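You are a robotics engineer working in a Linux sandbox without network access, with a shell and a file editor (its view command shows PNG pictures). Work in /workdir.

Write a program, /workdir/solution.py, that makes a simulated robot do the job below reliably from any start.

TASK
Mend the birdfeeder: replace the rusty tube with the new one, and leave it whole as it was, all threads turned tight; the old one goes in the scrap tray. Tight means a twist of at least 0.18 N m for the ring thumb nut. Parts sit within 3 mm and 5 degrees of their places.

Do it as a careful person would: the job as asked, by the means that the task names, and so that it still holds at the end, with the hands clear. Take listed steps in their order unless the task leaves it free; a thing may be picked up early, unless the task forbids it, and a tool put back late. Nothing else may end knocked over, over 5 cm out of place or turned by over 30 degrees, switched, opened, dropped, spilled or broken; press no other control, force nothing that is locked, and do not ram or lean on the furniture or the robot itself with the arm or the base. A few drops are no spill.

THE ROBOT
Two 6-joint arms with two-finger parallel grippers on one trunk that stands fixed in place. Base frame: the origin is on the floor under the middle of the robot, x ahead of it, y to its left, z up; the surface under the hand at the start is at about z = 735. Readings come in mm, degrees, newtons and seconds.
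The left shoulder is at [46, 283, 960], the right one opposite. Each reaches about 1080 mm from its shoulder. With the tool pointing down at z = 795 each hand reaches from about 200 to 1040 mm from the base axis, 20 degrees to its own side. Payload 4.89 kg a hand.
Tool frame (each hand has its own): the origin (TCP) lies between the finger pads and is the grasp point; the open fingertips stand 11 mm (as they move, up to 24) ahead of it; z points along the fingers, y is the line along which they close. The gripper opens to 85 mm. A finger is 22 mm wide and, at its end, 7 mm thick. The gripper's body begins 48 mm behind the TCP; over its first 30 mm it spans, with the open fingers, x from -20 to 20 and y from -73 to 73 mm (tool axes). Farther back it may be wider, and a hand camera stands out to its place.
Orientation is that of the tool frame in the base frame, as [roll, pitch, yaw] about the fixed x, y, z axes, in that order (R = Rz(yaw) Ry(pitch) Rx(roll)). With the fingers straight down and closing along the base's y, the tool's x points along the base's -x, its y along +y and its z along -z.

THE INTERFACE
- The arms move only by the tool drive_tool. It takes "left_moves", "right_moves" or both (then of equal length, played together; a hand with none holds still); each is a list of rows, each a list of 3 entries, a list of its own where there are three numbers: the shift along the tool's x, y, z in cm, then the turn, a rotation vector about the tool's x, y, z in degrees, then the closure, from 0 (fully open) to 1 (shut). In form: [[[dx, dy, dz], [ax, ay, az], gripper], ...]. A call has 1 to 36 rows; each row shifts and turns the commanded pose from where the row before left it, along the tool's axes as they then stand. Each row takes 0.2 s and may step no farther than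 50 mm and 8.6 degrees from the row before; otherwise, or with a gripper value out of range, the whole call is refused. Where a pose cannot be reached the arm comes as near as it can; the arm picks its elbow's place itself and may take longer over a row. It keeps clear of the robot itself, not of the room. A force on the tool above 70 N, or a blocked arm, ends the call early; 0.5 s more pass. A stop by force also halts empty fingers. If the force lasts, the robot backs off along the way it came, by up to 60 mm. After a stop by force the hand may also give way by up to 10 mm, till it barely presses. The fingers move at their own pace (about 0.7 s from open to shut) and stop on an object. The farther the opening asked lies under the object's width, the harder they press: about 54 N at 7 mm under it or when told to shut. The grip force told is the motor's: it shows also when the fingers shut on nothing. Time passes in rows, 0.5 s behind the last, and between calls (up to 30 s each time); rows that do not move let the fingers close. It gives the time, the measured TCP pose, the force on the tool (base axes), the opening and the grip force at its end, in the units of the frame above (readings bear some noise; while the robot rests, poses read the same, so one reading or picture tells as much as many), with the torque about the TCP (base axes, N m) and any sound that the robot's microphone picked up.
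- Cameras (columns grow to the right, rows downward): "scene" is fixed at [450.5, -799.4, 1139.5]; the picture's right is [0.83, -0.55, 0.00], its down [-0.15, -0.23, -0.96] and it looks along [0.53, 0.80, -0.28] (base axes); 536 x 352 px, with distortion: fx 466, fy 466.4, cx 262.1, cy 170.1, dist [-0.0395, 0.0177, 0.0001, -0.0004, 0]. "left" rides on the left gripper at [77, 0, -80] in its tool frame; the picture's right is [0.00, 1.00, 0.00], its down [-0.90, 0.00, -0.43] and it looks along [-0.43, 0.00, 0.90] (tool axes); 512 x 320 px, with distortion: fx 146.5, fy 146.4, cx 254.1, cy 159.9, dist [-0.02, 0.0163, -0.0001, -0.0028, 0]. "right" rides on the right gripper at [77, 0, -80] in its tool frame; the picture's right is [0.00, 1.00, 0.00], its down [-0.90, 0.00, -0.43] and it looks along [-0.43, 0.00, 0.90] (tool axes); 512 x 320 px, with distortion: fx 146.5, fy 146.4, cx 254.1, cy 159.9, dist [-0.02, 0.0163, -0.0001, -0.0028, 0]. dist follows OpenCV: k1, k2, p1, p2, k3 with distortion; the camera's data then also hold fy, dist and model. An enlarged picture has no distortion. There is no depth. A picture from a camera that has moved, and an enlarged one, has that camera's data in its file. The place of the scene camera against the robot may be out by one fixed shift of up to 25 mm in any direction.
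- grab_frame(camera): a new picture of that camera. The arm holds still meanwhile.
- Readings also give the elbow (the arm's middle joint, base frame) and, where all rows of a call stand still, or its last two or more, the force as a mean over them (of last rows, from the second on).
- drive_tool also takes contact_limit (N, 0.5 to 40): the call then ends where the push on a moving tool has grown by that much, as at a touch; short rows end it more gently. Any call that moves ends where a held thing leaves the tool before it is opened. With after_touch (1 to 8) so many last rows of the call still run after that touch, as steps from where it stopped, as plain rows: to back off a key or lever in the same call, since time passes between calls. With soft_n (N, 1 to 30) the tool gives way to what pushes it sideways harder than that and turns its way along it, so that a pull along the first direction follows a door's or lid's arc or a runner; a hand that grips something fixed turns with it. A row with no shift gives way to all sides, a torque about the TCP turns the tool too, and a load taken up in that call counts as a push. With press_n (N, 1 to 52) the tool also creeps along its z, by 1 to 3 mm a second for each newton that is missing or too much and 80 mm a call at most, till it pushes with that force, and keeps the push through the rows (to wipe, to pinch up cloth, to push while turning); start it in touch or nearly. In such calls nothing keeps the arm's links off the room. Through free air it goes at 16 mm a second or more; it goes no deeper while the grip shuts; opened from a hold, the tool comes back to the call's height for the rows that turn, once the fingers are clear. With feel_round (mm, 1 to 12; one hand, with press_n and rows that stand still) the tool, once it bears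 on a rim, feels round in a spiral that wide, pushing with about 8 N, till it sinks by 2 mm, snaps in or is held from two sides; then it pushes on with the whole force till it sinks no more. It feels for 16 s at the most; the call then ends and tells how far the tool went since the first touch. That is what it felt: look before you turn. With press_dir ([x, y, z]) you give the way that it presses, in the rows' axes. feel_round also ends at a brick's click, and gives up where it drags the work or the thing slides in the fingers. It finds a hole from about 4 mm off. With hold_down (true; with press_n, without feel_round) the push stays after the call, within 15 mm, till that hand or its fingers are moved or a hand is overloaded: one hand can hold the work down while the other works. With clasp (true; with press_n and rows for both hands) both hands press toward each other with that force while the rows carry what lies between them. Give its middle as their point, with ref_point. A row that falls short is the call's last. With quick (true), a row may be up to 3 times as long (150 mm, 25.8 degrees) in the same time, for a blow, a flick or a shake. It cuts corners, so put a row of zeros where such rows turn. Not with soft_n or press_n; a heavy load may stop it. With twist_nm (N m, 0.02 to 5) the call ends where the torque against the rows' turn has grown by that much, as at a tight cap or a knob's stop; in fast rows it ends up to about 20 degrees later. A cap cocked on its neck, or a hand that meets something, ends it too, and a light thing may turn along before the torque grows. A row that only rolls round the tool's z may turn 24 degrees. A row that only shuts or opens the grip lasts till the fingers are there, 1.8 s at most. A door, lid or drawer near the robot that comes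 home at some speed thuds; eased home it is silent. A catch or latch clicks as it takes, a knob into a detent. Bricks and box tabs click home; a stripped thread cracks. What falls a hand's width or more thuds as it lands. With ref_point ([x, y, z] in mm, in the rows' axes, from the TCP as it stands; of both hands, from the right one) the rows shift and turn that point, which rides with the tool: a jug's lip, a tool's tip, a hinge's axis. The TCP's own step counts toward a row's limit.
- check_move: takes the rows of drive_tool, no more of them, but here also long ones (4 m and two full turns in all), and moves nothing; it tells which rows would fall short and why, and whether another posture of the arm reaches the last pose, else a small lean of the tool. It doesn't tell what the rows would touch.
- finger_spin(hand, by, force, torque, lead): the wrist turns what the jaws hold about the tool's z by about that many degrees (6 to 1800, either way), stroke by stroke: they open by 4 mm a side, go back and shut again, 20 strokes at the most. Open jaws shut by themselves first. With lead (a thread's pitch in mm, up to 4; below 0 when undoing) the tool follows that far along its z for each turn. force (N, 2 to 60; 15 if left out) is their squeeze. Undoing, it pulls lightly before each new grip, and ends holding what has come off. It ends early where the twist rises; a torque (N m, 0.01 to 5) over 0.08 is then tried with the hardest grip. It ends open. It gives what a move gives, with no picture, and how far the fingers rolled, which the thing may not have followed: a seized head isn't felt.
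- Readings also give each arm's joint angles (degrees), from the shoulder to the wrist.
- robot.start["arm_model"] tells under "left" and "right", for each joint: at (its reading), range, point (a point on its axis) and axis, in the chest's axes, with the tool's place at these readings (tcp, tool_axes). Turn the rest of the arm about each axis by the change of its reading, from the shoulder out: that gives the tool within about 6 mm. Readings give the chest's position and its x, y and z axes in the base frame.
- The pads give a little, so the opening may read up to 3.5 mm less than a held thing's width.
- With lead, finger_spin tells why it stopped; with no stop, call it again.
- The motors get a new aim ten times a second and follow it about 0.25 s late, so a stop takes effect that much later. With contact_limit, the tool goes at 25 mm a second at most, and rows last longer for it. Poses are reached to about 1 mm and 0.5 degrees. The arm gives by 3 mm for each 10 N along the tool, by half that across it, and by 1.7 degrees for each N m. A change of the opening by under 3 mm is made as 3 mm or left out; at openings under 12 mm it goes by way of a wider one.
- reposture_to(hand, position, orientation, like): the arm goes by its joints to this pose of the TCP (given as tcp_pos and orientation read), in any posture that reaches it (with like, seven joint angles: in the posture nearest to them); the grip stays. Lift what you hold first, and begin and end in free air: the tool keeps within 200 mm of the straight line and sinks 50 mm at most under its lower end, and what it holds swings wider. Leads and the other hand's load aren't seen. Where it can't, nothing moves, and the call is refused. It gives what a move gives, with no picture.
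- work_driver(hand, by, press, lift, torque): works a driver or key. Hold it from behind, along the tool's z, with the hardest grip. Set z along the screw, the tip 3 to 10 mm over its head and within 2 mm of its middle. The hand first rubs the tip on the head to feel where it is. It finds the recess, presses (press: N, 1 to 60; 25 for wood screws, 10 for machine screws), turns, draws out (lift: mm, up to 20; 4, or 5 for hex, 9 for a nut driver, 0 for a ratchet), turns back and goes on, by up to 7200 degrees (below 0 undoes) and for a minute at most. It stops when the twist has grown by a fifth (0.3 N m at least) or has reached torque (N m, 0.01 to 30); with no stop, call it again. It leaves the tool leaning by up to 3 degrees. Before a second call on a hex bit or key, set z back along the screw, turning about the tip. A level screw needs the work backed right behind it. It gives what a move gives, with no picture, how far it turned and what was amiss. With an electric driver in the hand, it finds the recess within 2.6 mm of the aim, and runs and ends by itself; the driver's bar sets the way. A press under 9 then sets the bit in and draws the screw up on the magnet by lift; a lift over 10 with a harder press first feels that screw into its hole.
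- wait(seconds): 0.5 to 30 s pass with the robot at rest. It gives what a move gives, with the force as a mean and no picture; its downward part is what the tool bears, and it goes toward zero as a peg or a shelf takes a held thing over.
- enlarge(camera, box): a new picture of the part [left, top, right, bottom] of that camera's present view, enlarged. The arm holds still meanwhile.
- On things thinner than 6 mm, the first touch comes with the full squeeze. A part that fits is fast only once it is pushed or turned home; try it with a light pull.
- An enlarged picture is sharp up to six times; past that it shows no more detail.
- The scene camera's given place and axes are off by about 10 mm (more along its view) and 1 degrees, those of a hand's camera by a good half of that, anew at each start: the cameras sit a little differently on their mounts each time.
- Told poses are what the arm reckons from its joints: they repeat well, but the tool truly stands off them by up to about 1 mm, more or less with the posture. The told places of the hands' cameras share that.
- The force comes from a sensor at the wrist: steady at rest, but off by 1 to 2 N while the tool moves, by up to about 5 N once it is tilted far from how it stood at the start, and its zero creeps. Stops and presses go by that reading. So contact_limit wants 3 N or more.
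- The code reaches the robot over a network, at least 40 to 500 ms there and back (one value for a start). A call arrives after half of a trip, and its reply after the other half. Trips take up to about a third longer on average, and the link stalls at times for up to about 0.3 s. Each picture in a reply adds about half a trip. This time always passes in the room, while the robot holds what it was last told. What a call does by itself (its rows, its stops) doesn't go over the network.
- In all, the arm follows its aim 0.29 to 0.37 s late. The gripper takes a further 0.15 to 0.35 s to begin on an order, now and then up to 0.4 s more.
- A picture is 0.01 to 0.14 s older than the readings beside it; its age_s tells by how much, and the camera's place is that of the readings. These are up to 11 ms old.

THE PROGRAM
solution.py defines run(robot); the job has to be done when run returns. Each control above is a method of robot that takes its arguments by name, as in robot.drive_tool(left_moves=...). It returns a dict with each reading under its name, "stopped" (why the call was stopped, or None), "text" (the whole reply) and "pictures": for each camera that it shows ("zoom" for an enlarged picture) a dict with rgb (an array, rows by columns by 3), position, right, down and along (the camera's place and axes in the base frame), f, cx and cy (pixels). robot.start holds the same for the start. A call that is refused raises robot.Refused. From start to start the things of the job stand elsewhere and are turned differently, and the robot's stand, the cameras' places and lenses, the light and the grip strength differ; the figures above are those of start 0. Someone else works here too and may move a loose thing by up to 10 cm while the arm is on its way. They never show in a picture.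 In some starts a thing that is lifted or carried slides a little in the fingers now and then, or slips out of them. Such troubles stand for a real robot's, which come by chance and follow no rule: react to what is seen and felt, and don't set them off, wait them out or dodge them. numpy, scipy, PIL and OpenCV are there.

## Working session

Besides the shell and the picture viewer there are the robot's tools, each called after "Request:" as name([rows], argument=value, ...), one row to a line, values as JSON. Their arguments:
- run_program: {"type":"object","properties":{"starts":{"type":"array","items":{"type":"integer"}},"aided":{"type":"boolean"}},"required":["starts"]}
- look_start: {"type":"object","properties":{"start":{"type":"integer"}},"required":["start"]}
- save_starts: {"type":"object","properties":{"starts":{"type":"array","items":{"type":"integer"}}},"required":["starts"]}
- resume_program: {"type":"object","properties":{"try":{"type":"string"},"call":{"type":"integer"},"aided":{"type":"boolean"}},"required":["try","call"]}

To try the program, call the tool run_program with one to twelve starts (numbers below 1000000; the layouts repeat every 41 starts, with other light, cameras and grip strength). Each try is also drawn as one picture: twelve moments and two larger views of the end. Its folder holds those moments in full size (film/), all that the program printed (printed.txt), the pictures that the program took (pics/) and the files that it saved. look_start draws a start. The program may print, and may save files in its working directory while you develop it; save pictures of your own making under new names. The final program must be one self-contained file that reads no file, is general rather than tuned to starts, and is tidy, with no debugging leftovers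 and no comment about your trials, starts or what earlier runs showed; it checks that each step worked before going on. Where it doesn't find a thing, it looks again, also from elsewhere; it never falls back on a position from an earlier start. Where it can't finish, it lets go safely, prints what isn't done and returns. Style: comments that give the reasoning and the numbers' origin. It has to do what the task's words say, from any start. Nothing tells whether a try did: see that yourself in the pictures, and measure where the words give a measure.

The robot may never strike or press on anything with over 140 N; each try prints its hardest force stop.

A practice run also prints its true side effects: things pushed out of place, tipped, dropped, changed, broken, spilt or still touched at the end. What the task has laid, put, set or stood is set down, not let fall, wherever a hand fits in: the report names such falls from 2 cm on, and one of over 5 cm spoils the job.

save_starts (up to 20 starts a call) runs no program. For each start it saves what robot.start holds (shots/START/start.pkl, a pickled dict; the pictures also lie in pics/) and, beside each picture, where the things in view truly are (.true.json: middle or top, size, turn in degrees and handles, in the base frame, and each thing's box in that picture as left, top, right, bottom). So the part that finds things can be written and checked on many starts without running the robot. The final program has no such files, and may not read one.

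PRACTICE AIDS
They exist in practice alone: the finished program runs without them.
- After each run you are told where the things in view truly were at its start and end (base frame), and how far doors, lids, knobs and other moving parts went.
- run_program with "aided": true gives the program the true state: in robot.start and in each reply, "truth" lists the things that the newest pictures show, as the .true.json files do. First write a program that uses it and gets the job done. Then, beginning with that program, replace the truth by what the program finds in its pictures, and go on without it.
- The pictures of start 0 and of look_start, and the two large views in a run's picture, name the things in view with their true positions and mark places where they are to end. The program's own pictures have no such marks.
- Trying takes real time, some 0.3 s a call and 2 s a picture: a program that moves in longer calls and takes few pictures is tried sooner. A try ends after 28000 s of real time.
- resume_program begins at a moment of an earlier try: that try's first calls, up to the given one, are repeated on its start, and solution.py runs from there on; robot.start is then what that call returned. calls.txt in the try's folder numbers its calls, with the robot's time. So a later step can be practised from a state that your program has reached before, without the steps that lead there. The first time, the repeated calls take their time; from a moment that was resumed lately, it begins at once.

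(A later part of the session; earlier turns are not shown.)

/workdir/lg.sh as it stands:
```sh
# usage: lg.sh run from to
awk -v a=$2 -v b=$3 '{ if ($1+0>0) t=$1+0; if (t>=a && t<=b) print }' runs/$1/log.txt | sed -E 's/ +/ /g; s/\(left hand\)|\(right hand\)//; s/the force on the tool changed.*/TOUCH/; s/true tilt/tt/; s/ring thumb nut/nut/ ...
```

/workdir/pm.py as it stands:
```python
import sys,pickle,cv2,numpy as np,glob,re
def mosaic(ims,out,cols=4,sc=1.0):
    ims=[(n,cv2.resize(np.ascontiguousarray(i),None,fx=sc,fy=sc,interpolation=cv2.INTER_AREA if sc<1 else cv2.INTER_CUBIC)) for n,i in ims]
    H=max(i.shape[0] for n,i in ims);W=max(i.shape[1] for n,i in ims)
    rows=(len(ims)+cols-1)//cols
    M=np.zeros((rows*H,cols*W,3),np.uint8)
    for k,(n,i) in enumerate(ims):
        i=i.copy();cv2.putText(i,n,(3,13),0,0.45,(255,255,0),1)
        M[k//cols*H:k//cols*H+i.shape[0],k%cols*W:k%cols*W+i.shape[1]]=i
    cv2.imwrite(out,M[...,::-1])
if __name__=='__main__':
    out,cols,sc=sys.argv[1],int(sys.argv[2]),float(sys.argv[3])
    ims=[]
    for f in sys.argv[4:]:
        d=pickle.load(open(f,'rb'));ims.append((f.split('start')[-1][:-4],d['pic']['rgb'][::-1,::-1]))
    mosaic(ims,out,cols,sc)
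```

```bash
cd /workdir && sh lg.sh 020_start35 478 660 | cut -c1-200
```

```text
 478.5 l open<release<seat n1 [748.9 150.3 869.5] [-180. -0.6 164.8] F [0.6 0.4 0.8] Mz 0.02 w 46.0 0.1 j -4.2 
 479.8 l move<withdraw<put_on n3 [748.7 150.1 914.3] [-180. -0.5 164.8] F [0.1 0.2 -0.1] Mz -0.01 w 46.0 0.2 j -4.2 
 FIT v86+0 see_dish<check_seat<put_on dish [748.9 149.6 735. ] tilt 0.0 yaw 0 match 0.64 err [-1.1 -0.4] tt 0 yaw -90.0 #89
 FIT v87+0 check_seat<put_on<step roof [748.8 149.6 830.5] tilt 0.0 yaw -0 match 0.85 err [137.8 -132.4 95. ] tt 0 yaw -80.0 #90
 481.9 l travel<take<step n5 [622.8 64.7 915.3] [179.9 0.2 155. ] F [0.5 0.6 0.5] Mz 0.01 w 46.0 0.0 j -4.3 
 FIT v88+0 see<moved<take bead [622.3 65.3 735. ] tilt 0.0 yaw -10 match 1.00 err [-0.7 -0.7 0. ] tt 0 yaw -100.0 #91
 483.5 l move<take<step n4 [622.1 64.8 780.1] [180. 0.1 155.1] F [0.7 0.2 1. ] Mz 0.02 w 46.0 0.1 j -4.3 
 FIT v89+0 see<moved<take bead [622.6 65.6 735. ] tilt 0.0 yaw -10 match 1.00 err [-0.4 -0.4 0. ] tt 0 yaw -100.0 #92
 484.6 l move<settle<take n1 [623.1 65.3 780.5] [180. 0.1 155.1] F [0.4 0.4 0.7] Mz 0.02 w 46.0 0.0 j -4.3 
 486.1 l probe<take<step n4 [622.5 65.6 760.4] [180. 0.1 155.6] F [0. 0.3 0.7] Mz 0.03 w 46.0 0.2 j -3.9 
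 FIT v90+0 see<moved<take bead [622.6 65.5 735. ] tilt 0.0 yaw -10 match 1.00 err [-0.4 -0.5 0. ] tt 0 yaw -100.0 #93
 487.8 l close<take<step n1 [622.4 65.6 760.4] [180. 0.1 155.6] F [0.3 0.4 0.8] Mz 0.03 w 22.0 54.8 j -3.9 
 490.7 l move<rise<take n11 [622.2 65.8 919.4] [180. 0.1 155.6] F [0.6 0.2 0.5] Mz 0.01 w 22.0 54.2 j -3.9 
 492.5 l travel<put_on<step n5 [748.4 150.1 918.9] [-179.9 -0.1 164.9] F [0.5 0. 0.8] Mz 0.03 w 22.0 55.0 j -4.2 
 FIT v91+0 see_dish<centre<put_on dish [748.8 149.9 735. ] tilt 0.0 yaw 0 match 0.72 err [-1.2 -0.1] tt 0 yaw -90.0 #94
 FIT v92+0 see_load<centre<put_on bead [747.7 150.2 893.7] tilt 0.2 yaw -0 match 1.00 err [124.8 84.2 158.7] tt 0 yaw -100.0 #95
 FIT v92+0 see_load<centre<put_on bead [748.2 150. 893.2] tilt 1.9 yaw -0 match 1.00 err [125. 84.1 158.2] tt 0 yaw -100.0 #96
 493.8 l move<settle<centre n1 [749.8 149.7 918.8] [-179.9 -0.1 164.8] F [0.4 0.1 0.7] Mz 0.01 w 22.0 54.6 j -4.2 
 498.1 l probe<lower<put_on n20 [749.6 149.9 884.6] [-179.9 -0.1 164.8] F [0.9 -0.1 1.8] Mz 0.02 w 22.0 54.9 j -4.2 row 19 : TOUCH
 499.4 l open<release<seat n1 [749.6 149.8 884.6] [-179.9 -0.1 164.8] F [1.1 0. 1. ] Mz 0.02 w 44.5 0.1 j -4.2 
 500.7 l move<withdraw<put_on n3 [749.2 150.4 929.6] [-179.9 -0.1 164.8] F [0.6 0. 0. ] Mz 0.0 w 44.5 0.0 j -4.3 
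 FIT v93+0 see_dish<check_seat<put_on dish [748.9 149.7 735. ] tilt 0.0 yaw 0 match 0.66 err [-1.1 -0.3] tt 0 yaw -90.0 #97
 FIT v94+0 check_seat<put_on<step bead [749. 149.8 859.9] tilt 0.0 yaw -0 match 1.00 err [126. 83.8 124.9] tt 0 yaw -100.0 #98
 502.8 l travel<take<step n5 [585.8 148.9 914.7] [179.9 0.3 170.6] F [0.5 0.5 0.8] Mz 0.01 w 40.5 0.0 j 4.9 
 FIT v95+0 see<moved<take nut [586.8 149.8 735. ] tilt 0.0 yaw 171 match 0.96 err [-0.2 -0.2 0.1] tt 0 yaw 170.0 #99
 504.5 l move<take<step n4 [587.1 149.4 807.3] [179.9 0.1 170.6] F [0.2 0.7 1.3] Mz 0.02 w 40.5 0.1 j 4.8 
 FIT v96+0 see<moved<take nut [587. 149.6 735. ] tilt 0.0 yaw 170 match 1.00 err [0. -0.4 0.1] tt 0 yaw 170.0 #100
 505.6 l move<settle<take n1 [587.1 149.4 807.6] [179.9 0.1 170.6] F [0. 0.3 1.2] Mz 0.02 w 40.5 0.0 j 4.8 
 507.4 l probe<take<step n6 [587.6 149.7 777.9] [179.9 0.1 170.6] F [0.4 0.5 0.9] Mz 0.03 w 40.5 0.0 j 4.7 
 FIT v97+0 see<moved<take nut [586.8 149.8 735. ] tilt 0.0 yaw 170 match 0.98 err [-0.2 -0.2 0.1] tt 0 yaw 170.0 #101
 509.3 l close<take<step n1 [587.8 149.8 777.9] [-179.8 -0.2 170.6] F [0.2 0.5 1.2] Mz 0.01 w 6.0 54.1 j 4.6 
 512.2 l move<rise<take n11 [587.3 150. 936.1] [-179.7 -0.2 170.6] F [0.7 0.3 -0.4] Mz 0.02 w 6.0 54.0 j 4.6 
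 515.8 l travel<put_on<step n14 [749.1 151.1 936.7] [-179.9 -0.3 -90. ] F [0.2 0.4 -0.6] Mz 0.01 w 6.0 53.8 j 100.8 
 FIT v98+0 see_dish<centre<put_on dish [749.1 149.5 735. ] tilt 0.0 yaw 0 match 0.66 err [-0.9 -0.5] tt 0 yaw -90.0 #102
 FIT v99+0 see_load<centre<put_on nut [749.3 150.2 891.3] tilt 0.1 yaw -90 match 1.00 err [162.3 0.3 156.4] tt 0 yaw 170.0 #103
 FIT v99+0 see_load<centre<put_on nut [749.2 149.2 894.4] tilt 3.8 yaw -90 match 1.00 err [162.1 -2.1 159.4] tt 0 yaw 170.0 #104
 517.1 l move<settle<centre n1 [749.4 150.5 938.6] [-179.7 -0.3 -90. ] F [0.2 0.7 -0.6] Mz 0.0 w 6.0 53.2 j 100.8 
 519.5 l probe<lower<put_on n10 [749.3 149.7 925.3] [180. 0.1 -90. ] F [0.5 0.5 1.2] Mz 0.01 w 6.0 53.4 j 101.0 row 9 : TOUCH
 521.0 l twist<screw_on<put_on n4 [749.3 149.8 925. ] [179.9 -0.1 -142.2] F [0.6 0.2 0.2] Mz 0.02 w 6.0 54.4 j 48.7 
 522.5 l twist<screw_on<put_on n4 [749.3 149.8 924.9] [-180. -0.2 165.6] F [0. 0.5 0.9] Mz 0.01 w 6.0 53.9 j -3.4 
 524.0 l twist<screw_on<put_on n4 [749.3 149.8 924.9] [-180. -0.2 113.7] F [0.2 0.5 1.3] Mz 0.02 w 6.0 54.1 j -55.3 
 525.5 l twist<screw_on<put_on n4 [749.3 150.1 924.9] [179.9 0. 61.3] F [0.2 0.3 3.6] Mz 0.02 w 6.0 53.6 j -107.8 
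 527.0 l twist<screw_on<put_on n4 [749.5 150.1 924.9] [179.8 0.1 9. ] F [0.4 0.3 4.3] Mz 0.02 w 6.0 53.9 j -160.2 
 528.7 l probe<threaded<screw_on n5 [749.1 150.5 928.5] [179.9 0.1 9. ] F [0.7 0.4 -0.6] Mz 0.02 w 6.0 53.8 j -160.1 
 529.6 l move<rise<travel n1 [749. 150.3 938.9] [179.8 0.1 9. ] F [0.3 0.5 -0.8] Mz 0.0 w 6.0 53.9 j -160.1 
 537.5 l travel<put_on<step n36 [749. 149.8 939.1] [180. 0. -103.6] F [0.4 0.3 -0.2] Mz 0.02 w 6.0 54.1 j 87.3 
 538.6 l travel<put_on<step n2 [749.2 149.6 938.5] [-180. 0. -90.2] F [0.1 0.2 -0.1] Mz 0.02 w 6.0 53.1 j 100.8 
 FIT v100+0 see_dish<centre<put_on dish [748.8 149.9 735. ] tilt 0.0 yaw 0 match 0.65 err [-1.2 -0.1] tt 0 yaw -90.0 #105
 FIT v101+0 see_load<centre<put_on nut [749.2 152.1 890.3] tilt 0.2 yaw -90 match 0.88 err [162.2 2. 155.4] tt 0 yaw 170.0 #106
 FIT v101+0 see_load<centre<put_on nut [749.1 150.4 894.9] tilt 5.3 yaw -90 match 0.93 err [162.1 -1.5 159.9] tt 0 yaw 170.0 #107
 539.9 l move<settle<centre n1 [748.6 146.8 941.5] [179.9 -0.1 -90. ] F [0.5 0.2 -0.1] Mz 0.01 w 6.0 53.8 j 101.1 
 542.6 l probe<lower<put_on n10 [748.8 147.3 924.7] [179.7 -0.3 -89.8] F [0.8 0.4 3.2] Mz 0.02 w 6.0 53.9 j 101.2 
 543.8 l move<rise<travel n2 [748.7 147.3 941.5] [179.7 -0.3 -89.8] F [0.8 0.1 -0.2] Mz 0.01 w 6.0 54.0 j 101.3 
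 544.7 l travel<put_on<step n1 [749.2 150.4 941.4] [179.7 -0.3 -89.8] F [1.1 0.7 0.1] Mz 0.0 w 6.0 54.4 j 101.0 
 FIT v102+0 see_dish<centre<put_on dish [748.9 149.8 735. ] tilt 0.0 yaw 0 match 0.68 err [-1.1 -0.2] tt 0 yaw -90.0 #108
 FIT v103+0 see_load<centre<put_on nut [748.9 152.4 892.8] tilt 0.3 yaw -90 match 0.98 err [162. 2.4 157.9] tt 0 yaw 170.0 #109
 FIT v103+0 see_load<centre<put_on nut [748.9 150.6 897.4] tilt 4.3 yaw -90 match 1.00 err [162. -0.9 162.4] tt 0 yaw 170.0 #110
 545.9 l move<settle<centre n1 [749.6 147.7 942.1] [-179.9 0. -89.8] F [0.6 0.5 0.3] Mz 0.03 w 6.0 53.5 j 101.4 
 548.6 l probe<lower<put_on n10 [748.7 147.7 924.2] [-179.9 0. -89.8] F [1.5 1.2 0.5] Mz 0.03 w 6.0 53.9 j 101.4 
 549.8 l move<rise<put_on n2 [748.8 147.8 942.5] [-179.9 0. -89.8] F [0.6 0.6 -0.6] Mz 0.01 w 6.0 53.8 j 101.4 
PRINT Trying again: the nut does not go on the rod.
 553.4 l travel<set_down<park n14 [583.4 151.1 942.1] [-180. -0.3 169.8] F [1. 0.2 -0.4] Mz 0.0 w 6.0 54.4 j 3.9 
 554.8 l move<set_down<park n3 [584.2 150.7 864. ] [-179.8 -0.3 169.8] F [1. 0.2 0.6] Mz 0.02 w 6.0 53.7 j 3.7 
 FIT v104+0 see_load<set_down<park nut [587.8 149.5 818.2] tilt 0.2 yaw 170 match 0.94 err [0.9 -0.5 83.3] tt 0 yaw 170.0 #111
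 FIT v104+0 see_load<set_down<park nut [585. 150.3 825.6] tilt 8.5 yaw 170 match 0.96 err [-4.9 0.9 90.4] tt 0 yaw 170.0 #112
 556.0 l move<set_down<park n1 [582.4 150.9 861. ] [179.9 0. 169.8] F [0.6 0.3 0.3] Mz 0.02 w 6.0 54.4 j 3.9 
 561.2 l probe<set_down<park n24 [581.7 151.3 778.5] [179.9 0. 169.8] F [0.8 0.4 1.6] Mz 0.03 w 6.0 54.1 j 3.9 row 23 : TOUCH
 562.7 l open<release<set_down n1 [581.8 151.2 778.5] [179.9 0. 169.8] F [0.6 0.6 1.1] Mz 0.03 w 40.0 0.1 j 3.9 
 564.0 l move<withdraw<set_down n3 [582.1 151. 823.9] [179.9 0. 169.8] F [0.4 0.4 0.2] Mz 0.01 w 40.0 0.0 j 3.9 
 FIT v105+0 see<set_down<park nut [584.6 150.1 735. ] tilt 0.0 yaw 170 match 0.98 err [-2.4 0.1 0.1] tt 0 yaw 170.0 #113
 565.5 l move<withdraw<let_go n3 [581.5 151.2 868.4] [179.9 0. 169.8] F [0.9 0.4 0.2] Mz 0.02 w 40.0 0.2 j 3.9 
 566.6 l move<rise<travel n2 [581.9 151. 915.7] [179.9 0. 169.8] F [0.6 -0.1 0.5] Mz 0.0 w 40.0 0.1 j 3.9 
 568.1 l travel<hover<scan n4 [585.1 150. 1045.5] [-179.9 0.1 166.1] F [0.7 0.5 0.3] Mz 0.02 w 40.0 0.1 j 0.1 
 571.3 l travel<hover<examine n11 [561.2 292.5 1044.7] [-167.4 24.1 127.1] F [1.3 0.3 1.3] Mz -0.04 w 40.0 0.0 j -70.0 
 574.3 l travel<hover<examine n11 [409.9 194.2 1045.7] [-179.7 31.9 166.1] F [0.6 0.8 1.8] Mz -0.08 w 40.0 0.1 j 0.0 
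 577.4 l travel<hover<examine n11 [495.5 34.7 1044.8] [169. 24.5 -151.8] F [-0.5 0.8 0.8] Mz -0.09 w 40.0 0.0 j 69.9 
 582.6 l travel<hover<examine n22 [582.2 150.7 1045.2] [179.8 0. -54.3] F [0.2 0.2 0.8] Mz 0.0 w 40.0 0.1 j 139.7 
 FIT v107+3 examine<find<recover nut [585. 150.5 735. ] tilt 0.0 yaw -10 match 0.93 err [-2. 0.5 0.1] tt 0 yaw 170.0 #114
 587.7 l travel<take<step n20 [584.3 150.6 914.3] [-179.9 -0.3 169.8] F [0.6 0.4 1.4] Mz 0.03 w 40.0 0.0 j 3.8 
 FIT v111+0 see<moved<take nut [584.7 150.4 735. ] tilt 0.0 yaw -10 match 0.89 err [-2.3 0.4 0.1] tt 0 yaw 170.0 #115
 589.4 l move<take<step n4 [585.7 150. 807.5] [179.8 -0.1 170. ] F [0.9 0.2 0.8] Mz 0.01 w 40.0 0.0 j 4.1 
 FIT v112+0 see<moved<take nut [584.4 150.3 735. ] tilt 0.0 yaw -9 match 0.99 err [-2.6 0.3 0.1] tt 0 yaw 170.0 #116
 590.5 l move<settle<take n1 [584.8 151. 807.8] [-179.9 0.3 170.5] F [0.4 0.6 0.8] Mz 0.01 w 40.0 0.1 j 4.4 
 592.4 l probe<take<step n6 [584.6 150.7 778. ] [-179.9 0.3 170.5] F [0.5 0.4 1.2] Mz 0.03 w 40.0 0.0 j 4.5 
 FIT v113+0 see<moved<take nut [584.5 150.2 735. ] tilt 0.0 yaw -9 match 0.95 err [-2.5 0.2 0.1] tt 0 yaw 170.0 #117
 594.1 l close<take<step n1 [584.7 150.6 778. ] [179.8 0. 170.5] F [1.1 0.5 0.5] Mz 0.03 w 6.0 53.8 j 4.6 
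 597.0 l move<rise<take n11 [584.5 150.1 936.1] [179.8 0. 170.5] F [0.8 0.6 0.5] Mz 0.01 w 0.0 44.3 j 4.6 row 11 : the held thing left the tool; the commanded pose is now the measured heard:
 598.5 l open<release<move n1 [584.5 150.1 936.2] [179.8 0. 170.5] F [1.1 0.5 0.3] Mz 0.02 w 40.0 0.0 j 4.7 
PRINT Trying again: the nut slipped from the fingers.
 600.0 l travel<hover<scan n4 [583.9 150.6 1045.2] [-179.8 0. 165.7] F [0.7 0.2 0.8] Mz 0.01 w 40.0 0.1 j -0.3 
 603.2 l travel<hover<examine n11 [434.7 343.2 1045.2] [-162.9 20.7 142.3] F [1.1 0.3 1. ] Mz -0.02 w 40.0 0.0 j -69.7 
 606.2 l travel<hover<examine n11 [287.1 237.7 1045.9] [-179.8 32.1 168.4] F [0.6 1.2 1.3] Mz -0.11 w 40.0 0.1 j -0.7 
 609.5 l travel<hover<examine n12 [381.1 82.8 1044.4] [165.5 22.7 -157.3] F [-0.7 0.6 0.5] Mz -0.09 w 40.0 0.2 j 69.9 
 614.8 l travel<hover<examine n22 [461.8 201.7 1045.2] [-179.9 0. -51.5] F [0.4 0.6 0.6] Mz 0.02 w 40.0 0.0 j 140.0 
 FIT v115+3 examine<find<recover nut [462.3 202.7 735. ] tilt 0.0 yaw 19 match 0.21 err [-124.7 52.7 0.1] tt 0 yaw 170.0 #118
 FIT v115+3 fit_fallen<examine<find nut [471.7 196.3 749. ] tilt 92.6 yaw -126 match 0.94 err [-132. 57.4 -6.9] tt 0 yaw 170.0 #119
 FIT v115+3 fit_fallen<examine<find nut [446.5 220.3 753.9] tilt 92.3 yaw -140 match 0.34 err [-127.3 55.1 -1.9] tt 0 yaw 170.0 #120
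 FIT v115+3 fit_fallen<examine<find nut [471.7 196.3 748.9] tilt 92.5 yaw -126 match 0.94 err [-132. 57.4 -6.9] tt 0 yaw 170.0 #121
 FIT v115+3 fit_fallen<examine<find nut [446.2 220.1 754.4] tilt 92.8 yaw -138 match 0.33 err [-127.3 55.2 -1.6] tt 0 yaw 170.0 #122
 FIT v115+3 fit_fallen<examine<find nut [471.7 196.3 748.9] tilt 92.6 yaw 54 match 0.94 err [-132. 57.4 -7. ] tt 0 yaw 170.0 #123
 FIT v115+3 fit_fallen<examine<find nut [443.3 210.7 737. ] tilt 60.2 yaw 66 match 0.34 err [-127.9 53.3 -8. ] tt 0 yaw 170.0 #124
 FIT v115+3 fit_fallen<examine<find nut [471.7 196.3 748.9] tilt 92.5 yaw -126 match 0.94 err [-132. 57.4 -7. ] tt 0 yaw 170.0 #125
 FIT v115+3 fit_fallen<examine<find nut [446.5 220.3 753.8] tilt 92.3 yaw -140 match 0.35 err [-127.3 55.1 -2. ] tt 0 yaw 170.0 #126
 FIT v115+3 fit_fallen<examine<find nut [471.7 196.3 748.9] tilt 92.5 yaw 54 match 0.94 err [-132. 57.4 -6.9] tt 0 yaw 170.0 #127
 FIT v115+3 fit_fallen<examine<find nut [443.6 210.6 736.6] tilt 59.6 yaw 65 match 0.33 err [-127.7 53.2 -8.2] tt 0 yaw 170.0 #128
 628.6 l travel<take<step n26 [437.8 219. 917.8] [-179.2 37.4 147. ] F [0.6 0.8 2.2] Mz -0.09 w 46.8 0.1 j -30.7 
 FIT v119+0 see<moved<take nut [471.4 196.3 748.4] tilt 92.5 yaw -126 match 0.98 err [-132.3 57.4 -7.5] tt 0 yaw 170.0 #129
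 630.4 l move<take<step n4 [437.6 219.3 789.7] [-179. 37.6 146.8] F [0.3 1.2 2.3] Mz -0.09 w 46.8 0.1 j -31.3 
 631.3 l move<settle<take n1 [437.7 219.5 789.8] [-178.9 37.6 146.8] F [0.8 0.9 2.3] Mz -0.1 w 46.8 0.0 j -31.3 
 633.4 l probe<take<step n7 [454.2 208. 763.4] [-178.9 37.6 146.8] F [0.6 0.8 1.9] Mz -0.07 w 46.8 0.1 j -28.8 
 635.5 l close<take<step n1 [454.2 208.1 763.5] [-178.9 37.6 146.9] F [0.6 0.9 2.2] Mz -0.09 w 25.5 54.5 j -28.8 
 637.2 l probe<take<step n5 [442.3 217.3 782.4] [-178.9 37.6 146.8] F [1. 0.5 1.5] Mz -0.09 w 25.5 54.5 j -30.8 
 639.9 l move<rise<take n10 [442.5 216.7 922.1] [-178.9 37.6 146.9] F [0.5 0.7 0.9] Mz -0.08 w 25.5 54.6 j -30.6 
 646.1 l travel<set_down<park n26 [578.2 138.9 917.4] [179.8 -47.8 55.1] F [-1.2 1.1 0. ] Mz -0.23 w 25.5 55.2 j -93.2 
 647.4 l move<set_down<park n3 [578.1 139.9 839.5] [179.6 -47.8 55.2] F [-1.1 1.5 -0.4] Mz -0.26 w 25.5 54.9 j -93.3 
 FIT v120+0 see_load<set_down<park nut [585.7 149.6 820. ] tilt 7.1 yaw -170 match 0.97 err [0.1 1.7 84.9] tt 0 yaw 170.0 #130
 FIT v120+0 see_load<set_down<park nut [585.7 149.6 818.6] tilt 8.2 yaw -170 match 1.00 err [0.3 2. 83.5] tt 0 yaw 170.0 #131
 649.0 l move<set_down<park n2 [576.6 138.8 838.6] [-179.8 -54.8 54.8] F [-0.7 0.5 -0.5] Mz -0.18 w 25.5 54.5 j -90.4 
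 653.9 l probe<set_down<park n24 [578.3 138.3 757.4] [-180. -54.9 55. ] F [-1. 1.2 0.3] Mz -0.27 w 25.5 54.8 j -90.3 row 22 : TOUCH
 655.2 l open<release<set_down n1 [578.3 138.3 757.4] [-180. -54.9 55. ] F [-0.9 1.2 0.3] Mz -0.25 w 47.5 0.1 j -90.3 
 656.5 l move<withdraw<set_down n3 [556.2 108.4 783.3] [180. -55. 55.] F [-0.9 1.3 0.7] Mz -0.25 w 47.5 0.1 j -84.1 
 FIT v121+0 see<set_down<park nut [587. 151.5 735. ] tilt 0.0 yaw -173 match 1.00 err [0. 1.5 0.1] tt 0 yaw 170.0 #132
 658.2 l move<rise<travel n4 [556. 108.5 916.1] [-179.9 -54.9 54.9] F [-1. 1.1 0.2] Mz -0.26 w 40.5 0.1 j -84.1 
```

```bash
cd /workdir && cat vw.py cz.py rf.py; ls runs/020_start35 | head -30; cat runs/020_start35/printed.txt | tail
```

```text
# vw.py run:n0[:count] ... mosaic of views
from rl import *
ims=[]
for a in sys.argv[1:]:
    run,n0,*c=a.split(':')
    for n in range(int(n0),int(n0)+int(c[0] if c else 4)):
        v,d=lv(run,n);im=(255*(v.rgb/255)**0.8).astype(np.uint8)[::-1,::-1]
        ims.append((f'{run[4:]} {n}',im[:,66:446]))
mosaic(ims,'v/a.png',4,1)
# cz.py size run:n:THING ... zoom on a thing by truth
from reg import *
S=int(sys.argv[1]);ims=[]
for a in sys.argv[2:]:
    run,n,th=a.split(':');th=globals()[th];v,d=lv(run,int(n));t=d['truth'][TN[th]];c=np.array(t['centre'])
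    k=S/(v.scale(c)*th.size*2.5);im=cv2.resize(v.rgb.astype(np.uint8),None,fx=k,fy=k,interpolation=cv2.INTER_CUBIC)
    im=(255*(im/255.)**0.75).astype(np.uint8)
    ims.append((f"{run[4:]} {n} tilt {t['tilt']} sl {angle(v.eye.p-c,Z):.0f}",cv2.getRectSubPix(im,(S,S),tuple(k*v.project(c)))[::-1,::-1]))
mosaic(ims,'v/a.png',4,1)
# rf.py pattern regex : replay saved fits; compare with logged result and truth
from reg import *
import collections
def fits(pat,who):
    for f in sorted(glob.glob(f'runs/{pat}/log.txt')):
        for l in open(f):
            m=re.match(r'\s*FIT v(\d+)\+(\d) (\S+) (.*?) \[.*match (\S+).*#(\d+)',l)
            if m and re.search(who,m[3]+' '+m[4]): yield f.split('/')[1],int(m[6]),m[3].split('<')[0]+'<'+m[3].split('<')[1]
def load(run,n):
    f=pickle.load(open(f'runs/{run}/f{n:03d}.pkl','rb'));vs=[lv(run,k) for k in f['views']];th=TH.get(f['thing'],FEEDER)
    return f,[v for v,_ in vs],vs[-1][1],th,[Guess(th,Pose(p,R),s,ax) for p,R,s,ax in f['guesses']],[np.float64(a) for a in f['alike']]
def go(c):
    run,n,who=c;f,views,d,th,gs,alike=load(run,n);p,m=fit(views,gs,alike);t=d['truth'].get(TN[th])
    if not t: return None
    e=lambda p:norm((p(th.middle)-t['centre'])[:2 if th in(DISH,TRAY) else 3])
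    return who,run[4:],n,f['m'],m,e(Pose(*f['pose'])),e(p)
if __name__=='__main__':
    G=collections.defaultdict(list)
    for r in Pool(2).map(go,list(fits(sys.argv[1],sys.argv[2]))):
        if r: G[r[0]].append(r)
    np.set_printoptions(precision=2)
    for k,R in G.items():
        a=np.array([r[3:] for r in R])
        print(k,len(R),'match',np.percentile(a[:,0],[0,50]),'->',np.percentile(a[:,1],[0,50]),'err',np.percentile(a[:,2],[50,90,100]),'->',np.percentile(a[:,3],[50,90,100]),[r[1:3] for r in sorted(R,key=lambda r:r[5]-r[6])[:2]])
calls.txt
f001.pkl
f002.pkl
f003.pkl
f004.pkl
f005.pkl
f006.pkl
f007.pkl
f008.pkl
f009.pkl
f010.pkl
f011.pkl
f012.pkl
f013.pkl
f014.pkl
f015.pkl
f016.pkl
f017.pkl
f018.pkl
f019.pkl
f020.pkl
f021.pkl
f022.pkl
f023.pkl
f024.pkl
f025.pkl
f026.pkl
f027.pkl
f028.pkl
f029.pkl
Trying again: the rusty tube slipped from the fingers.
Trying again: the ring thumb nut does not go on the rod.
Trying again: the ring thumb nut slipped from the fingers.
Trying again: the ring thumb nut slipped from the fingers.
Done: the feeder is whole with its new tube, and the rusty one is in the tray.
```

```bash
cd /workdir && cat rl.py reg.py | head -60; export OMP_NUM_THREADS=1; python vw.py 020_start35:99:1 020_start35:101:1 020_start35:103:1 020_start35:104:1 020_start35:134:1 020_start35:97:1
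```

```text
import pickle,glob,sys,numpy as np,cv2
from sol import *
from pm import mosaic
np.set_printoptions(precision=1,suppress=True,linewidth=170)
def lv(run,n,mount=None):
    d=pickle.load(open(f'runs/{run}/v{n:03d}.pkl','rb'))
    return View(d['pic'],d['tint'],d['mount'] if mount is None else mount,Pose(d['p'],d['R']),d['w']),d
def draw(v,th,pose,size=None):
    im=v.rgb.astype(np.uint8).copy()
    for P in th.at(pose): cv2.polylines(im,[cv2.convexHull((v.project(P)*16).astype(np.int32))],True,(0,255,255),1,cv2.LINE_AA,4)
    if size: im=cv2.getRectSubPix(im,(size,size),tuple(v.project(pose(th.middle))))
    return im[::-1,::-1]
TN={COLLAR:'brass collar',ROOF:'feeder roof',BEAD:'spacer bead',NUT:'ring thumb nut',OLD_TUBE:'rusty tube',NEW_TUBE:'new tube',DISH:'birdfeeder dish',TRAY:'scrap tray'}
def tpose(d,th):
    t=d['truth'][TN[th]];return Pose([*t['centre'][:2],t['foot_top_z'][0]],turn(Z*(t['yaw']+90*(th is TRAY))))
def looks(pat,who):
    for f in sorted(glob.glob(f'runs/{pat}/log.txt')):
        seen=set()
        for l in open(f):
            m=re.match(r'\s*FIT v(\d+)\+0 (\S+) (.*?) \[',l)
            if m and re.search(who,m[2]+' '+m[3]) and m[1] not in seen:
                seen.add(m[1]);yield f.split('/')[1],int(m[1])
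import re
PAL=dict(table=(120,60,140),green=(0,160,0),gold=(255,200,0),cream=(255,255,255),rust=(130,50,0),orange=(255,90,0),silver=(90,200,255))
def masks(v,th=None,pose=None):
    im=np.zeros(v.rgb.shape,np.uint8)
    for k in ('table','silver','cream','green','orange','rust','gold'): im[v.masks[k]]=PAL[k]
    if th:
        own,back=v.evidence(th,pose.p)
        im[own&~v.masks[th.colour]]//=2;im[own&~v.masks[th.colour]]+=np.array([0,90,0],np.uint8)
        for P in th.at(pose): cv2.polylines(im,[cv2.convexHull((v.project(P)*16).astype(np.int32))],True,(255,0,0),1,cv2.LINE_AA,4)
    return im[::-1,::-1]
# usage: reg.py runpattern regex  -> replays upright `see` fits from a perturbed true pose
from rl import *
from multiprocessing import Pool
TH={t.name:t for t in (COLLAR,ROOF,BEAD,NUT,OLD_TUBE,NEW_TUBE,DISH,TRAY)}
def items(pat,who):
    for f in sorted(glob.glob(f'runs/{pat}/log.txt')):
        seen=set()
        for l in open(f):
            m=re.match(r'\s*FIT v(\d+)\+(\d) (\S+) (.*?) \[(.*?)\] tilt (\S+) yaw (\S+) match (\S+)',l)
            if m and re.search(who,m[3]+' '+m[4]) and m[1] not in seen:
                seen.add(m[1]);yield f.split('/')[1],int(m[1]),int(m[2]),m[4],np.array(m[5].split(),float),float(m[6]),float(m[7]),float(m[8])
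def alike_of(d,th):
    cols={"gold": ("gold", "rust"), "rust": ("orange",)}.get(th.colour,(th.colour,))
    return [P for o in TN if o is not th and o.colour in cols and TN[o] in d['truth'] for P in o.at(tpose(d,o))]
def one(it):
    run,n,k,th,p,tilt,yaw,m0=it
    th=TH[th]
    if tilt>5: return None
    vs=[lv(run,n+i) for i in range(k+1)];d=vs[-1][1];t=tpose(d,th)
    g=Pose(p+[2,-1.5,0],turn(yaw*Z))
    q,m=fit([v for v,_ in vs],shifted_guesses(th,g,6),alike_of(d,th))
    return run.split('start')[1],n,m0,m,norm((p-t.p)[:2]),norm((q.p-t.p)[:2])
if __name__=='__main__':
  for who in sys.argv[2:]:
    R=[r for r in Pool(2).map(one,list(items(sys.argv[1],who))) if r]
    a=np.array([r[2:] for r in R]);np.set_printoptions(precision=2)
    print(who,len(R),'match old',np.percentile(a[:,0],[0,10,50]),'new',np.percentile(a[:,1],[0,10,50]),'err old',np.percentile(a[:,2],[50,90,100]),'new',np.percentile(a[:,3],[50,90,100]))
    print('  worst',[(r[0],r[1],round(r[3],2)) for r in sorted(R,key=lambda r:r[3])[:5]])
```

View /workdir/v/a.png

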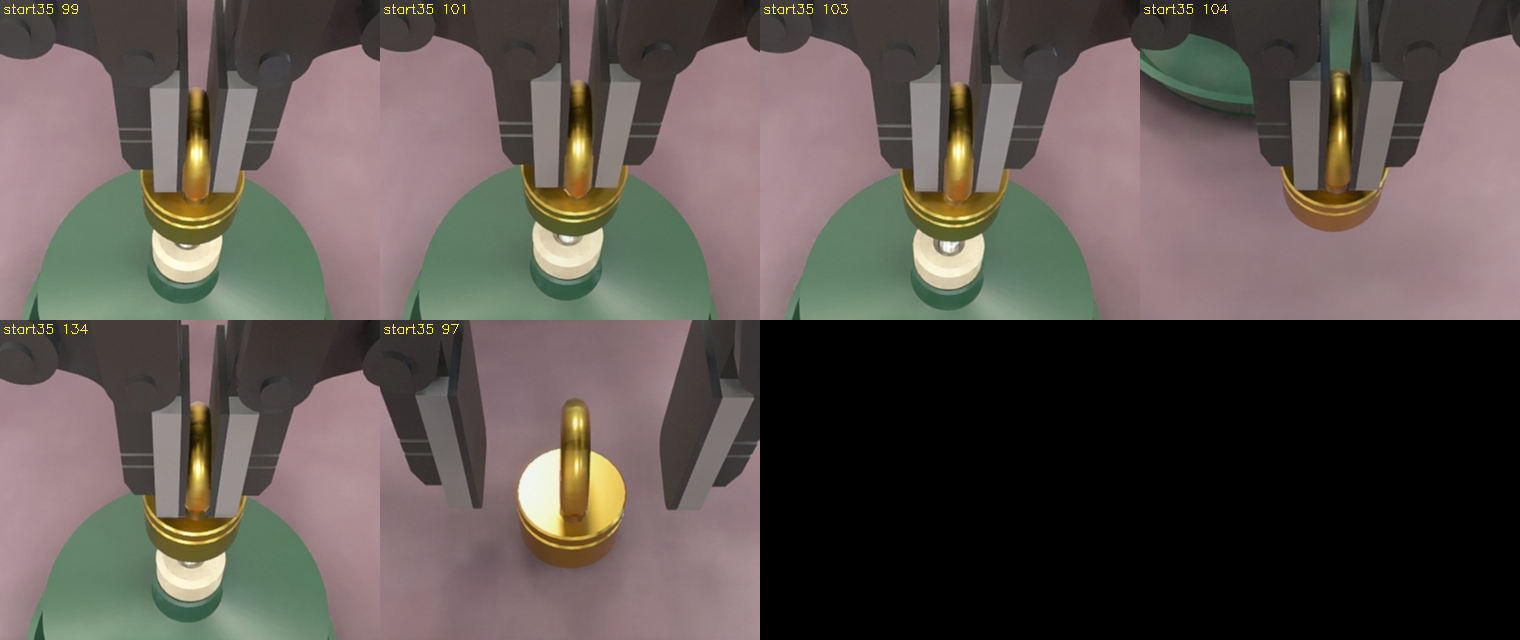

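```bash
cd /workdir && grep -h "see_load<centre<put_on ring thumb nut" runs/01[5-9]_*/log.txt runs/020_*/log.txt -H | sed -E 's/ +/ /g; s/runs\///; s/\/log.txt: FIT//; s/see_load<centre<put_on ring thumb nut//' | cut -c1-150 | head -150
```

```text
015_start0 v121+0  [849.8 -0.7 893. ] tilt 0.1 yaw -50 match 0.87 err [-0.3 0.2 -0.9] true tilt 0 yaw -50.0
015_start0 v121+0  [850. -1. 894.] tilt 0.8 yaw -50 match 0.89 err [ 0.2 -0.3 0.1] true tilt 0 yaw -50.0
015_start1 v102+0  [849.5 99. 893. ] tilt 0.2 yaw -90 match 0.97 err [-0.5 -0. -0.9] true tilt 0 yaw -90.0
015_start1 v102+0  [849.6 97.8 896.2] tilt 3.9 yaw -90 match 0.95 err [-0.5 -2.5 2.3] true tilt 0 yaw -90.0
015_start10 v101+0  [798.2 -46.9 894.2] tilt 0.2 yaw -60 match 0.87 err [-0.9 1.1 0.3] true tilt 0 yaw -59.0
015_start10 v101+0  [798.7 -47.9 897.4] tilt 3.4 yaw -60 match 0.89 err [ 0.3 -0.9 3.4] true tilt 0 yaw -59.0
015_start11 v107+0  [700.7 149.8 892.3] tilt 0.2 yaw -90 match 0.95 err [-0.4 -0.1 -0.6] true tilt 0 yaw -90.0
015_start11 v107+0  [700.5 147.6 898.1] tilt 6.9 yaw -90 match 0.95 err [-0.6 -4.8 5.1] true tilt 0 yaw -90.0
015_start12 v91+0  [749.8 50.7 892.6] tilt 0.1 yaw -100 match 0.97 err [-0.3 0.7 -0.3] true tilt 0 yaw -99.0
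015_start12 v91+0  [749.5 48.8 897.6] tilt 5.8 yaw -100 match 0.95 err [-0.9 -3.2 4.6] true tilt 0 yaw -99.0
015_start17 v90+0  [751.3 151.1 892.6] tilt 0.2 yaw -90 match 0.98 err [ 0.3 1.2 -0.3] true tilt 0 yaw -92.0
015_start17 v90+0  [751.3 149.6 896.5] tilt 4.2 yaw -90 match 0.95 err [ 0.3 -1.9 3.5] true tilt 0 yaw -92.0
015_start25 v98+0  [801.1 0.2 893.7] tilt 0.1 yaw -100 match 0.92 err [ 0.1 0.3 -0.2] true tilt 0 yaw -99.0
015_start25 v98+0  [800.8 -1.3 897.5] tilt 4.6 yaw -100 match 0.94 err [-0.5 -2.9 3.5] true tilt 0 yaw -99.0
015_start3 v91+0  [751.8 99.4 892.2] tilt 0.0 yaw -90 match 0.99 err [-0.2 0.4 -0.7] true tilt 0 yaw -92.0
015_start3 v91+0  [751.8 99.4 892. ] tilt 1.5 yaw -90 match 1.00 err [-0.2 0.9 -0.9] true tilt 0 yaw -92.0
015_start31 v180+0  [844.8 -50. 893.1] tilt 0.2 yaw -60 match 0.86 err [-1.2 1. -0.8] true tilt 0 yaw -59.0
015_start31 v180+0  [845.3 -50.9 895.6] tilt 3.2 yaw -60 match 0.93 err [-0. -0.8 1.7] true tilt 0 yaw -59.0
015_start5 v158+0  [798.2 149.6 893.6] tilt 0.1 yaw 90 match 0.96 err [ 0.2 -0.4 -0.3] true tilt 0 yaw -90.0
015_start5 v158+0  [798.4 147.8 898.3] tilt 6.0 yaw 90 match 1.00 err [ 0.4 -4.3 4.3] true tilt 0 yaw -90.0
015_start8 v106+0  [849. -1.4 893.7] tilt 0.3 yaw -130 match 0.95 err [-0.1 0.7 -0.2] true tilt 0 yaw -129.0
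015_start8 v106+0  [848. -2.4 897.4] tilt 4.2 yaw -130 match 0.95 err [-2. -1.5 3.5] true tilt 0 yaw -129.0
016_start0 v90+0  [849.5 -0.2 893.5] tilt 0.2 yaw -160 match 1.00 err [ 0.5 -0.1 0.6] true tilt 0 yaw -158.0 #90
016_start0 v90+0  [850.1 0. 891.6] tilt 2.7 yaw -160 match 0.98 err [ 1.9 0.5 -1.4] true tilt 0 yaw -158.0 #91
016_start17 v90+0  [750.1 151.2 893.9] tilt 0.1 yaw -90 match 0.97 err [ 0.1 1.2 -1. ] true tilt 0 yaw -90.0 #93
016_start17 v90+0  [750. 150. 897.] tilt 3.9 yaw -90 match 0.97 err [-0.1 -1.4 2. ] true tilt 0 yaw -90.0 #94
016_start31 v91+0  [845.7 -48.9 893.4] tilt 0.1 yaw -60 match 0.87 err [-1.3 1.1 -0.5] true tilt 0 yaw -63.0 #92
016_start31 v91+0  [846.4 -50.3 897.5] tilt 5.4 yaw -60 match 0.97 err [ 0.3 -2. 3.5] true tilt 0 yaw -63.0 #93
016_start31 v93+0  [848.2 -50.2 893.9] tilt 0.1 yaw -60 match 1.00 err [ 0.2 -2.1 4. ] true tilt 6 yaw -63.0 #95
016_start31 v93+0  [848.2 -50.2 894.1] tilt 0.1 yaw -60 match 1.00 err [ 0.2 -2.2 4.2] true tilt 6 yaw -63.0 #96
016_start31 v95+0  [846. -48.4 894.3] tilt 5.6 yaw -60 match 1.00 err [-1.1 -0.2 0.3] true tilt 6 yaw -63.0 #98
016_start31 v95+0  [846.9 -50.2 898.9] tilt 10.9 yaw -60 match 1.00 err [ 0.6 -3.6 4.6] true tilt 6 yaw -63.0 #99
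016_start31 v97+0  [847.7 -49.2 893. ] tilt 0.2 yaw -60 match 0.98 err [-1.4 0.8 -0.9] true tilt 0 yaw -63.0 #101
016_start31 v97+0  [848.2 -50.1 896.3] tilt 3.9 yaw -60 match 0.98 err [-0.2 -1.3 2.3] true tilt 0 yaw -63.0 #102
016_start37 v101+0  [851.7 -50.7 893.3] tilt 0.3 yaw -60 match 1.00 err [ 0.7 1.2 -0.6] true tilt 0 yaw -61.0 #98
016_start37 v101+0  [851.7 -50.8 893.6] tilt 1.3 yaw -60 match 0.98 err [ 0.9 0.7 -0.3] true tilt 0 yaw -61.0 #99
016_start4 v162+0  [750.6 99.7 892.7] tilt 0.4 yaw -100 match 0.90 err [ 0.5 0.9 -1.2] true tilt 0 yaw -100.0 #137
016_start4 v162+0  [750.9 100.5 890.2] tilt 4.8 yaw -100 match 0.90 err [ 1.1 3.1 -3.7] true tilt 0 yaw -100.0 #138
016_start6 v116+0  [800.5 0.5 892.8] tilt 0.2 yaw 120 match 1.00 err [ 0.5 -0.6 -0.1] true tilt 0 yaw 121.0 #111
016_start6 v116+0  [800.7 0.2 893.9] tilt 1.7 yaw 120 match 0.95 err [ 1. -1.4 1. ] true tilt 0 yaw 121.0 #112
016_start8 v98+0  [848.8 -1.4 894.9] tilt 0.1 yaw -100 match 0.97 err [-0.2 -1.4 2. ] true tilt 3 yaw -102.0 #94
016_start8 v98+0  [848.7 -1.9 896.3] tilt 2.1 yaw -100 match 1.00 err [-0.5 -2.6 3.4] true tilt 3 yaw -102.0 #95
017_start13 v114+0  [750.8 148.4 891.9] tilt 0.2 yaw -90 match 0.97 err [-0.2 0.4 -1. ] true tilt 0 yaw -90.0 #122
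017_start13 v114+0  [750.7 147.4 894.2] tilt 2.4 yaw -90 match 0.97 err [-0.3 -1.5 1.3] true tilt 0 yaw -90.0 #123
018_start1 v154+0  [849.2 98.3 893. ] tilt 0.2 yaw -90 match 1.00 err [-0.9 -0.8 -0.9] true tilt 0 yaw -90.0 #190
018_start1 v154+0  [849.2 97.1 896.1] tilt 4.0 yaw -90 match 1.00 err [-0.9 -3.3 2.2] true tilt 0 yaw -90.0 #191
018_start10 v139+0  [798.5 -48.6 893.8] tilt 0.1 yaw -60 match 0.98 err [-0.5 1.4 -0.1] true tilt 0 yaw -60.0 #152
018_start10 v139+0  [799.3 -50.1 898.8] tilt 7.5 yaw -60 match 0.98 err [ 1.6 -2.3 4.7] true tilt 0 yaw -60.0 #153
018_start3 v125+0  [751. 99.2 893.4] tilt 0.2 yaw 90 match 0.97 err [-0. 0.1 -0.5] true tilt 0 yaw 90.0 #143
018_start3 v125+0  [751. 99.8 891.5] tilt 3.8 yaw 90 match 0.91 err [-0. 2.1 -2.5] true tilt 0 yaw 90.0 #144
018_start5 v96+0  [799.4 149.7 892.8] tilt 0.2 yaw -90 match 1.00 err [-0.6 -0.3 -0.1] true tilt 0 yaw -90.0 #104
018_start5 v96+0  [799.5 148. 897. ] tilt 5.1 yaw -90 match 1.00 err [-0.6 -3.7 4.1] true tilt 0 yaw -90.0 #105
018_start7 v156+0  [800.8 51.9 892.1] tilt 0.2 yaw 80 match 1.00 err [154.8 45.9 157.2] true tilt 0 yaw 160.0 #177
018_start7 v156+0  [800.4 49.9 897.2] tilt 5.5 yaw 80 match 0.99 err [154.1 42. 162.2] true tilt 0 yaw 160.0 #178
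019_start11 v116+0  [700. 149.6 892.5] tilt 0.3 yaw 90 match 1.00 err [ 0.1 0.6 -0.4] true tilt 0 yaw 90.0 #143
019_start11 v116+0  [699.9 147.5 898. ] tilt 7.2 yaw 90 match 1.00 err [-0. -4. 4.9] true tilt 0 yaw 90.0 #144
019_start12 v295+0  [750.3 50.3 892.7] tilt 0.4 yaw -100 match 1.00 err [ 0.1 0.2 -1.2] true tilt 1 yaw -100.0 #449
019_start12 v295+0  [749.9 48.1 898.4] tilt 6.8 yaw -100 match 1.00 err [-0.7 -4.2 4.3] true tilt 1 yaw -100.0 #450
019_start14 v105+0  [799.7 1. 892.3] tilt 0.1 yaw -100 match 0.95 err [-0.3 2. -0.6] true tilt 0 yaw -100.0 #98
019_start14 v105+0  [799.5 0.2 894.3] tilt 2.3 yaw -100 match 0.88 err [-0.6 0.3 1.4] true tilt 0 yaw -100.0 #99
019_start16 v138+0  [751. 100.4 892.6] tilt 0.1 yaw -90 match 0.96 err [ 0. 0.5 -0.3] true tilt 0 yaw -90.0 #156
019_start16 v138+0  [751. 98.6 897.4] tilt 6.3 yaw -90 match 0.95 err [ 0. -3.6 4.4] true tilt 0 yaw -90.0 #157
019_start18 v150+0  [750.7 -50.8 891.3] tilt 0.1 yaw 70 match 1.00 err [-0.2 1.2 -0.6] true tilt 0 yaw -110.0 #167
019_start18 v150+0  [750.6 -51.3 892.9] tilt 1.9 yaw 70 match 1.00 err [-0.6 0.1 1. ] true tilt 0 yaw -110.0 #168
019_start19 v175+0  [700.9 99.6 893.1] tilt 0.3 yaw 80 match 1.00 err [ 0.8 0.6 -0.8] true tilt 0 yaw -100.0 #203
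019_start19 v175+0  [700.6 98.2 897.1] tilt 4.9 yaw 80 match 1.00 err [ 0.2 -2.5 3.1] true tilt 0 yaw -100.0 #204
019_start2 v452+0  [849.1 100.7 892.9] tilt 0.1 yaw -90 match 0.96 err [ 0.1 0.7 -0. ] true tilt 0 yaw -90.0 #863
019_start2 v452+0  [849.1 99.6 895.7] tilt 3.6 yaw -90 match 1.00 err [ 0.1 -1.6 2.8] true tilt 0 yaw -90.0 #864
019_start20 v191+0  [700.6 1.8 893.9] tilt 0.1 yaw 80 match 0.83 err [ 0.7 0.8 -0. ] true tilt 0 yaw 80.0 #267
019_start20 v191+0  [700.7 2.7 891.4] tilt 4.4 yaw 80 match 0.86 err [ 1. 3.2 -2.6] true tilt 0 yaw 80.0 #268
020_start21 v90+0  [750.5 0.1 894.1] tilt 0.3 yaw -100 match 1.00 err [-0.6 0.2 -0.8] true tilt 0 yaw -100.0 #91
020_start21 v90+0  [750.4 -0.5 895.9] tilt 2.0 yaw -100 match 0.95 err [-0.9 -1.2 1. ] true tilt 0 yaw -100.0 #92
020_start23 v90+0  [800.6 149.9 892.4] tilt 0.3 yaw -90 match 1.00 err [ 0.6 -0. -1.5] true tilt 0 yaw -90.0 #89
020_start23 v90+0  [800.5 150.5 890.6] tilt 2.7 yaw -90 match 1.00 err [ 0.5 1.5 -3.3] true tilt 0 yaw -90.0 #90
020_start24 v94+0  [750.6 50. 891.9] tilt 0.2 yaw -100 match 1.00 err [-0.4 0. -1. ] true tilt 0 yaw -100.0 #96
020_start24 v94+0  [750.4 48.3 896.3] tilt 5.6 yaw -100 match 1.00 err [-1. -3.6 3.3] true tilt 0 yaw -100.0 #97
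020_start26 v96+0  [750.5 49.9 893.8] tilt 0.3 yaw -100 match 1.00 err [ 0.4 0. -0.1] true tilt 0 yaw -100.0 #99
020_start26 v96+0  [750.2 48.6 897.6] tilt 4.5 yaw -100 match 1.00 err [-0.1 -3. 3.6] true tilt 0 yaw -100.0 #100
020_start27 v90+0  [848.9 0.3 893.8] tilt 0.1 yaw -100 match 0.96 err [-0.1 0.3 -0.1] true tilt 0 yaw -100.0 #88
020_start27 v90+0  [849. 0.5 893.3] tilt 0.9 yaw -100 match 1.00 err [ 0. 0.8 -0.6] true tilt 0 yaw -100.0 #89
020_start28 v90+0  [849.7 -1. 892.9] tilt 0.0 yaw -170 match 1.00 err [-0.3 -0. -1. ] true tilt 0 yaw -170.0 #93
020_start28 v90+0  [849. -1.1 894.9] tilt 2.9 yaw -170 match 0.95 err [-2. -0.3 1. ] true tilt 0 yaw -170.0 #94
020_start29 v90+0  [750.9 -1.9 893.4] tilt 0.2 yaw -100 match 1.00 err [-0. 0.1 -0.5] true tilt 0 yaw -100.0 #91
020_start29 v90+0  [750.9 -2.2 894.2] tilt 1.4 yaw -100 match 1.00 err [-0.1 -0.7 0.3] true tilt 0 yaw -100.0 #92
020_start30 v112+0  [748.9 0.3 892.9] tilt 0.1 yaw -100 match 1.00 err [-0.1 0.3 -1. ] true tilt 0 yaw -100.0 #133
020_start30 v112+0  [749.1 2.3 887.2] tilt 8.8 yaw -100 match 1.00 err [ 0.6 5.3 -6.9] true tilt 0 yaw -100.0 #134
020_start32 v108+0  [800.6 149.2 893.7] tilt 0.1 yaw 90 match 1.00 err [ 0.6 -0.7 -0.2] true tilt 0 yaw 90.0 #111
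020_start32 v108+0  [800.6 148.5 895.9] tilt 2.6 yaw 90 match 0.97 err [ 0.6 -2.4 2. ] true tilt 0 yaw 90.0 #112
020_start33 v94+0  [800.1 49.5 893.9] tilt 0.4 yaw -100 match 0.87 err [-0. 0.6 0. ] true tilt 0 yaw -100.0 #94
020_start33 v94+0  [800.6 52.1 886.4] tilt 13.4 yaw -100 match 0.86 err [ 1.3 7.7 -8.1] true tilt 0 yaw -100.0 #95
020_start34 v109+0  [751.2 -48.5 892.2] tilt 0.2 yaw -100 match 0.90 err [ 0.2 1.4 -0.7] true tilt 0 yaw -100.0 #110
020_start34 v109+0  [751.1 -50.4 897. ] tilt 4.8 yaw -100 match 0.93 err [-0.2 -2.1 4. ] true tilt 0 yaw -100.0 #111
020_start35 v99+0  [749.3 150.2 891.3] tilt 0.1 yaw -90 match 1.00 err [162.3 0.3 156.4] true tilt 0 yaw 170.0 #103
020_start35 v99+0  [749.2 149.2 894.4] tilt 3.8 yaw -90 match 1.00 err [162.1 -2.1 159.4] true tilt 0 yaw 170.0 #104
020_start35 v101+0  [749.2 152.1 890.3] tilt 0.2 yaw -90 match 0.88 err [162.2 2. 155.4] true tilt 0 yaw 170.0 #106
020_start35 v101+0  [749.1 150.4 894.9] tilt 5.3 yaw -90 match 0.93 err [162.1 -1.5 159.9] true tilt 0 yaw 170.0 #107
020_start35 v103+0  [748.9 152.4 892.8] tilt 0.3 yaw -90 match 0.98 err [162. 2.4 157.9] true tilt 0 yaw 170.0 #109
020_start35 v103+0  [748.9 150.6 897.4] tilt 4.3 yaw -90 match 1.00 err [162. -0.9 162.4] true tilt 0 yaw 170.0 #110
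020_start35 v134+0  [748.5 149.3 893.6] tilt 0.3 yaw 90 match 1.00 err [161.5 -0.6 158.7] true tilt 0 yaw 170.0 #141
020_start35 v134+0  [748.4 148.4 896.3] tilt 3.1 yaw 90 match 0.97 err [161.3 -2.7 161.3] true tilt 0 yaw 170.0 #142
```

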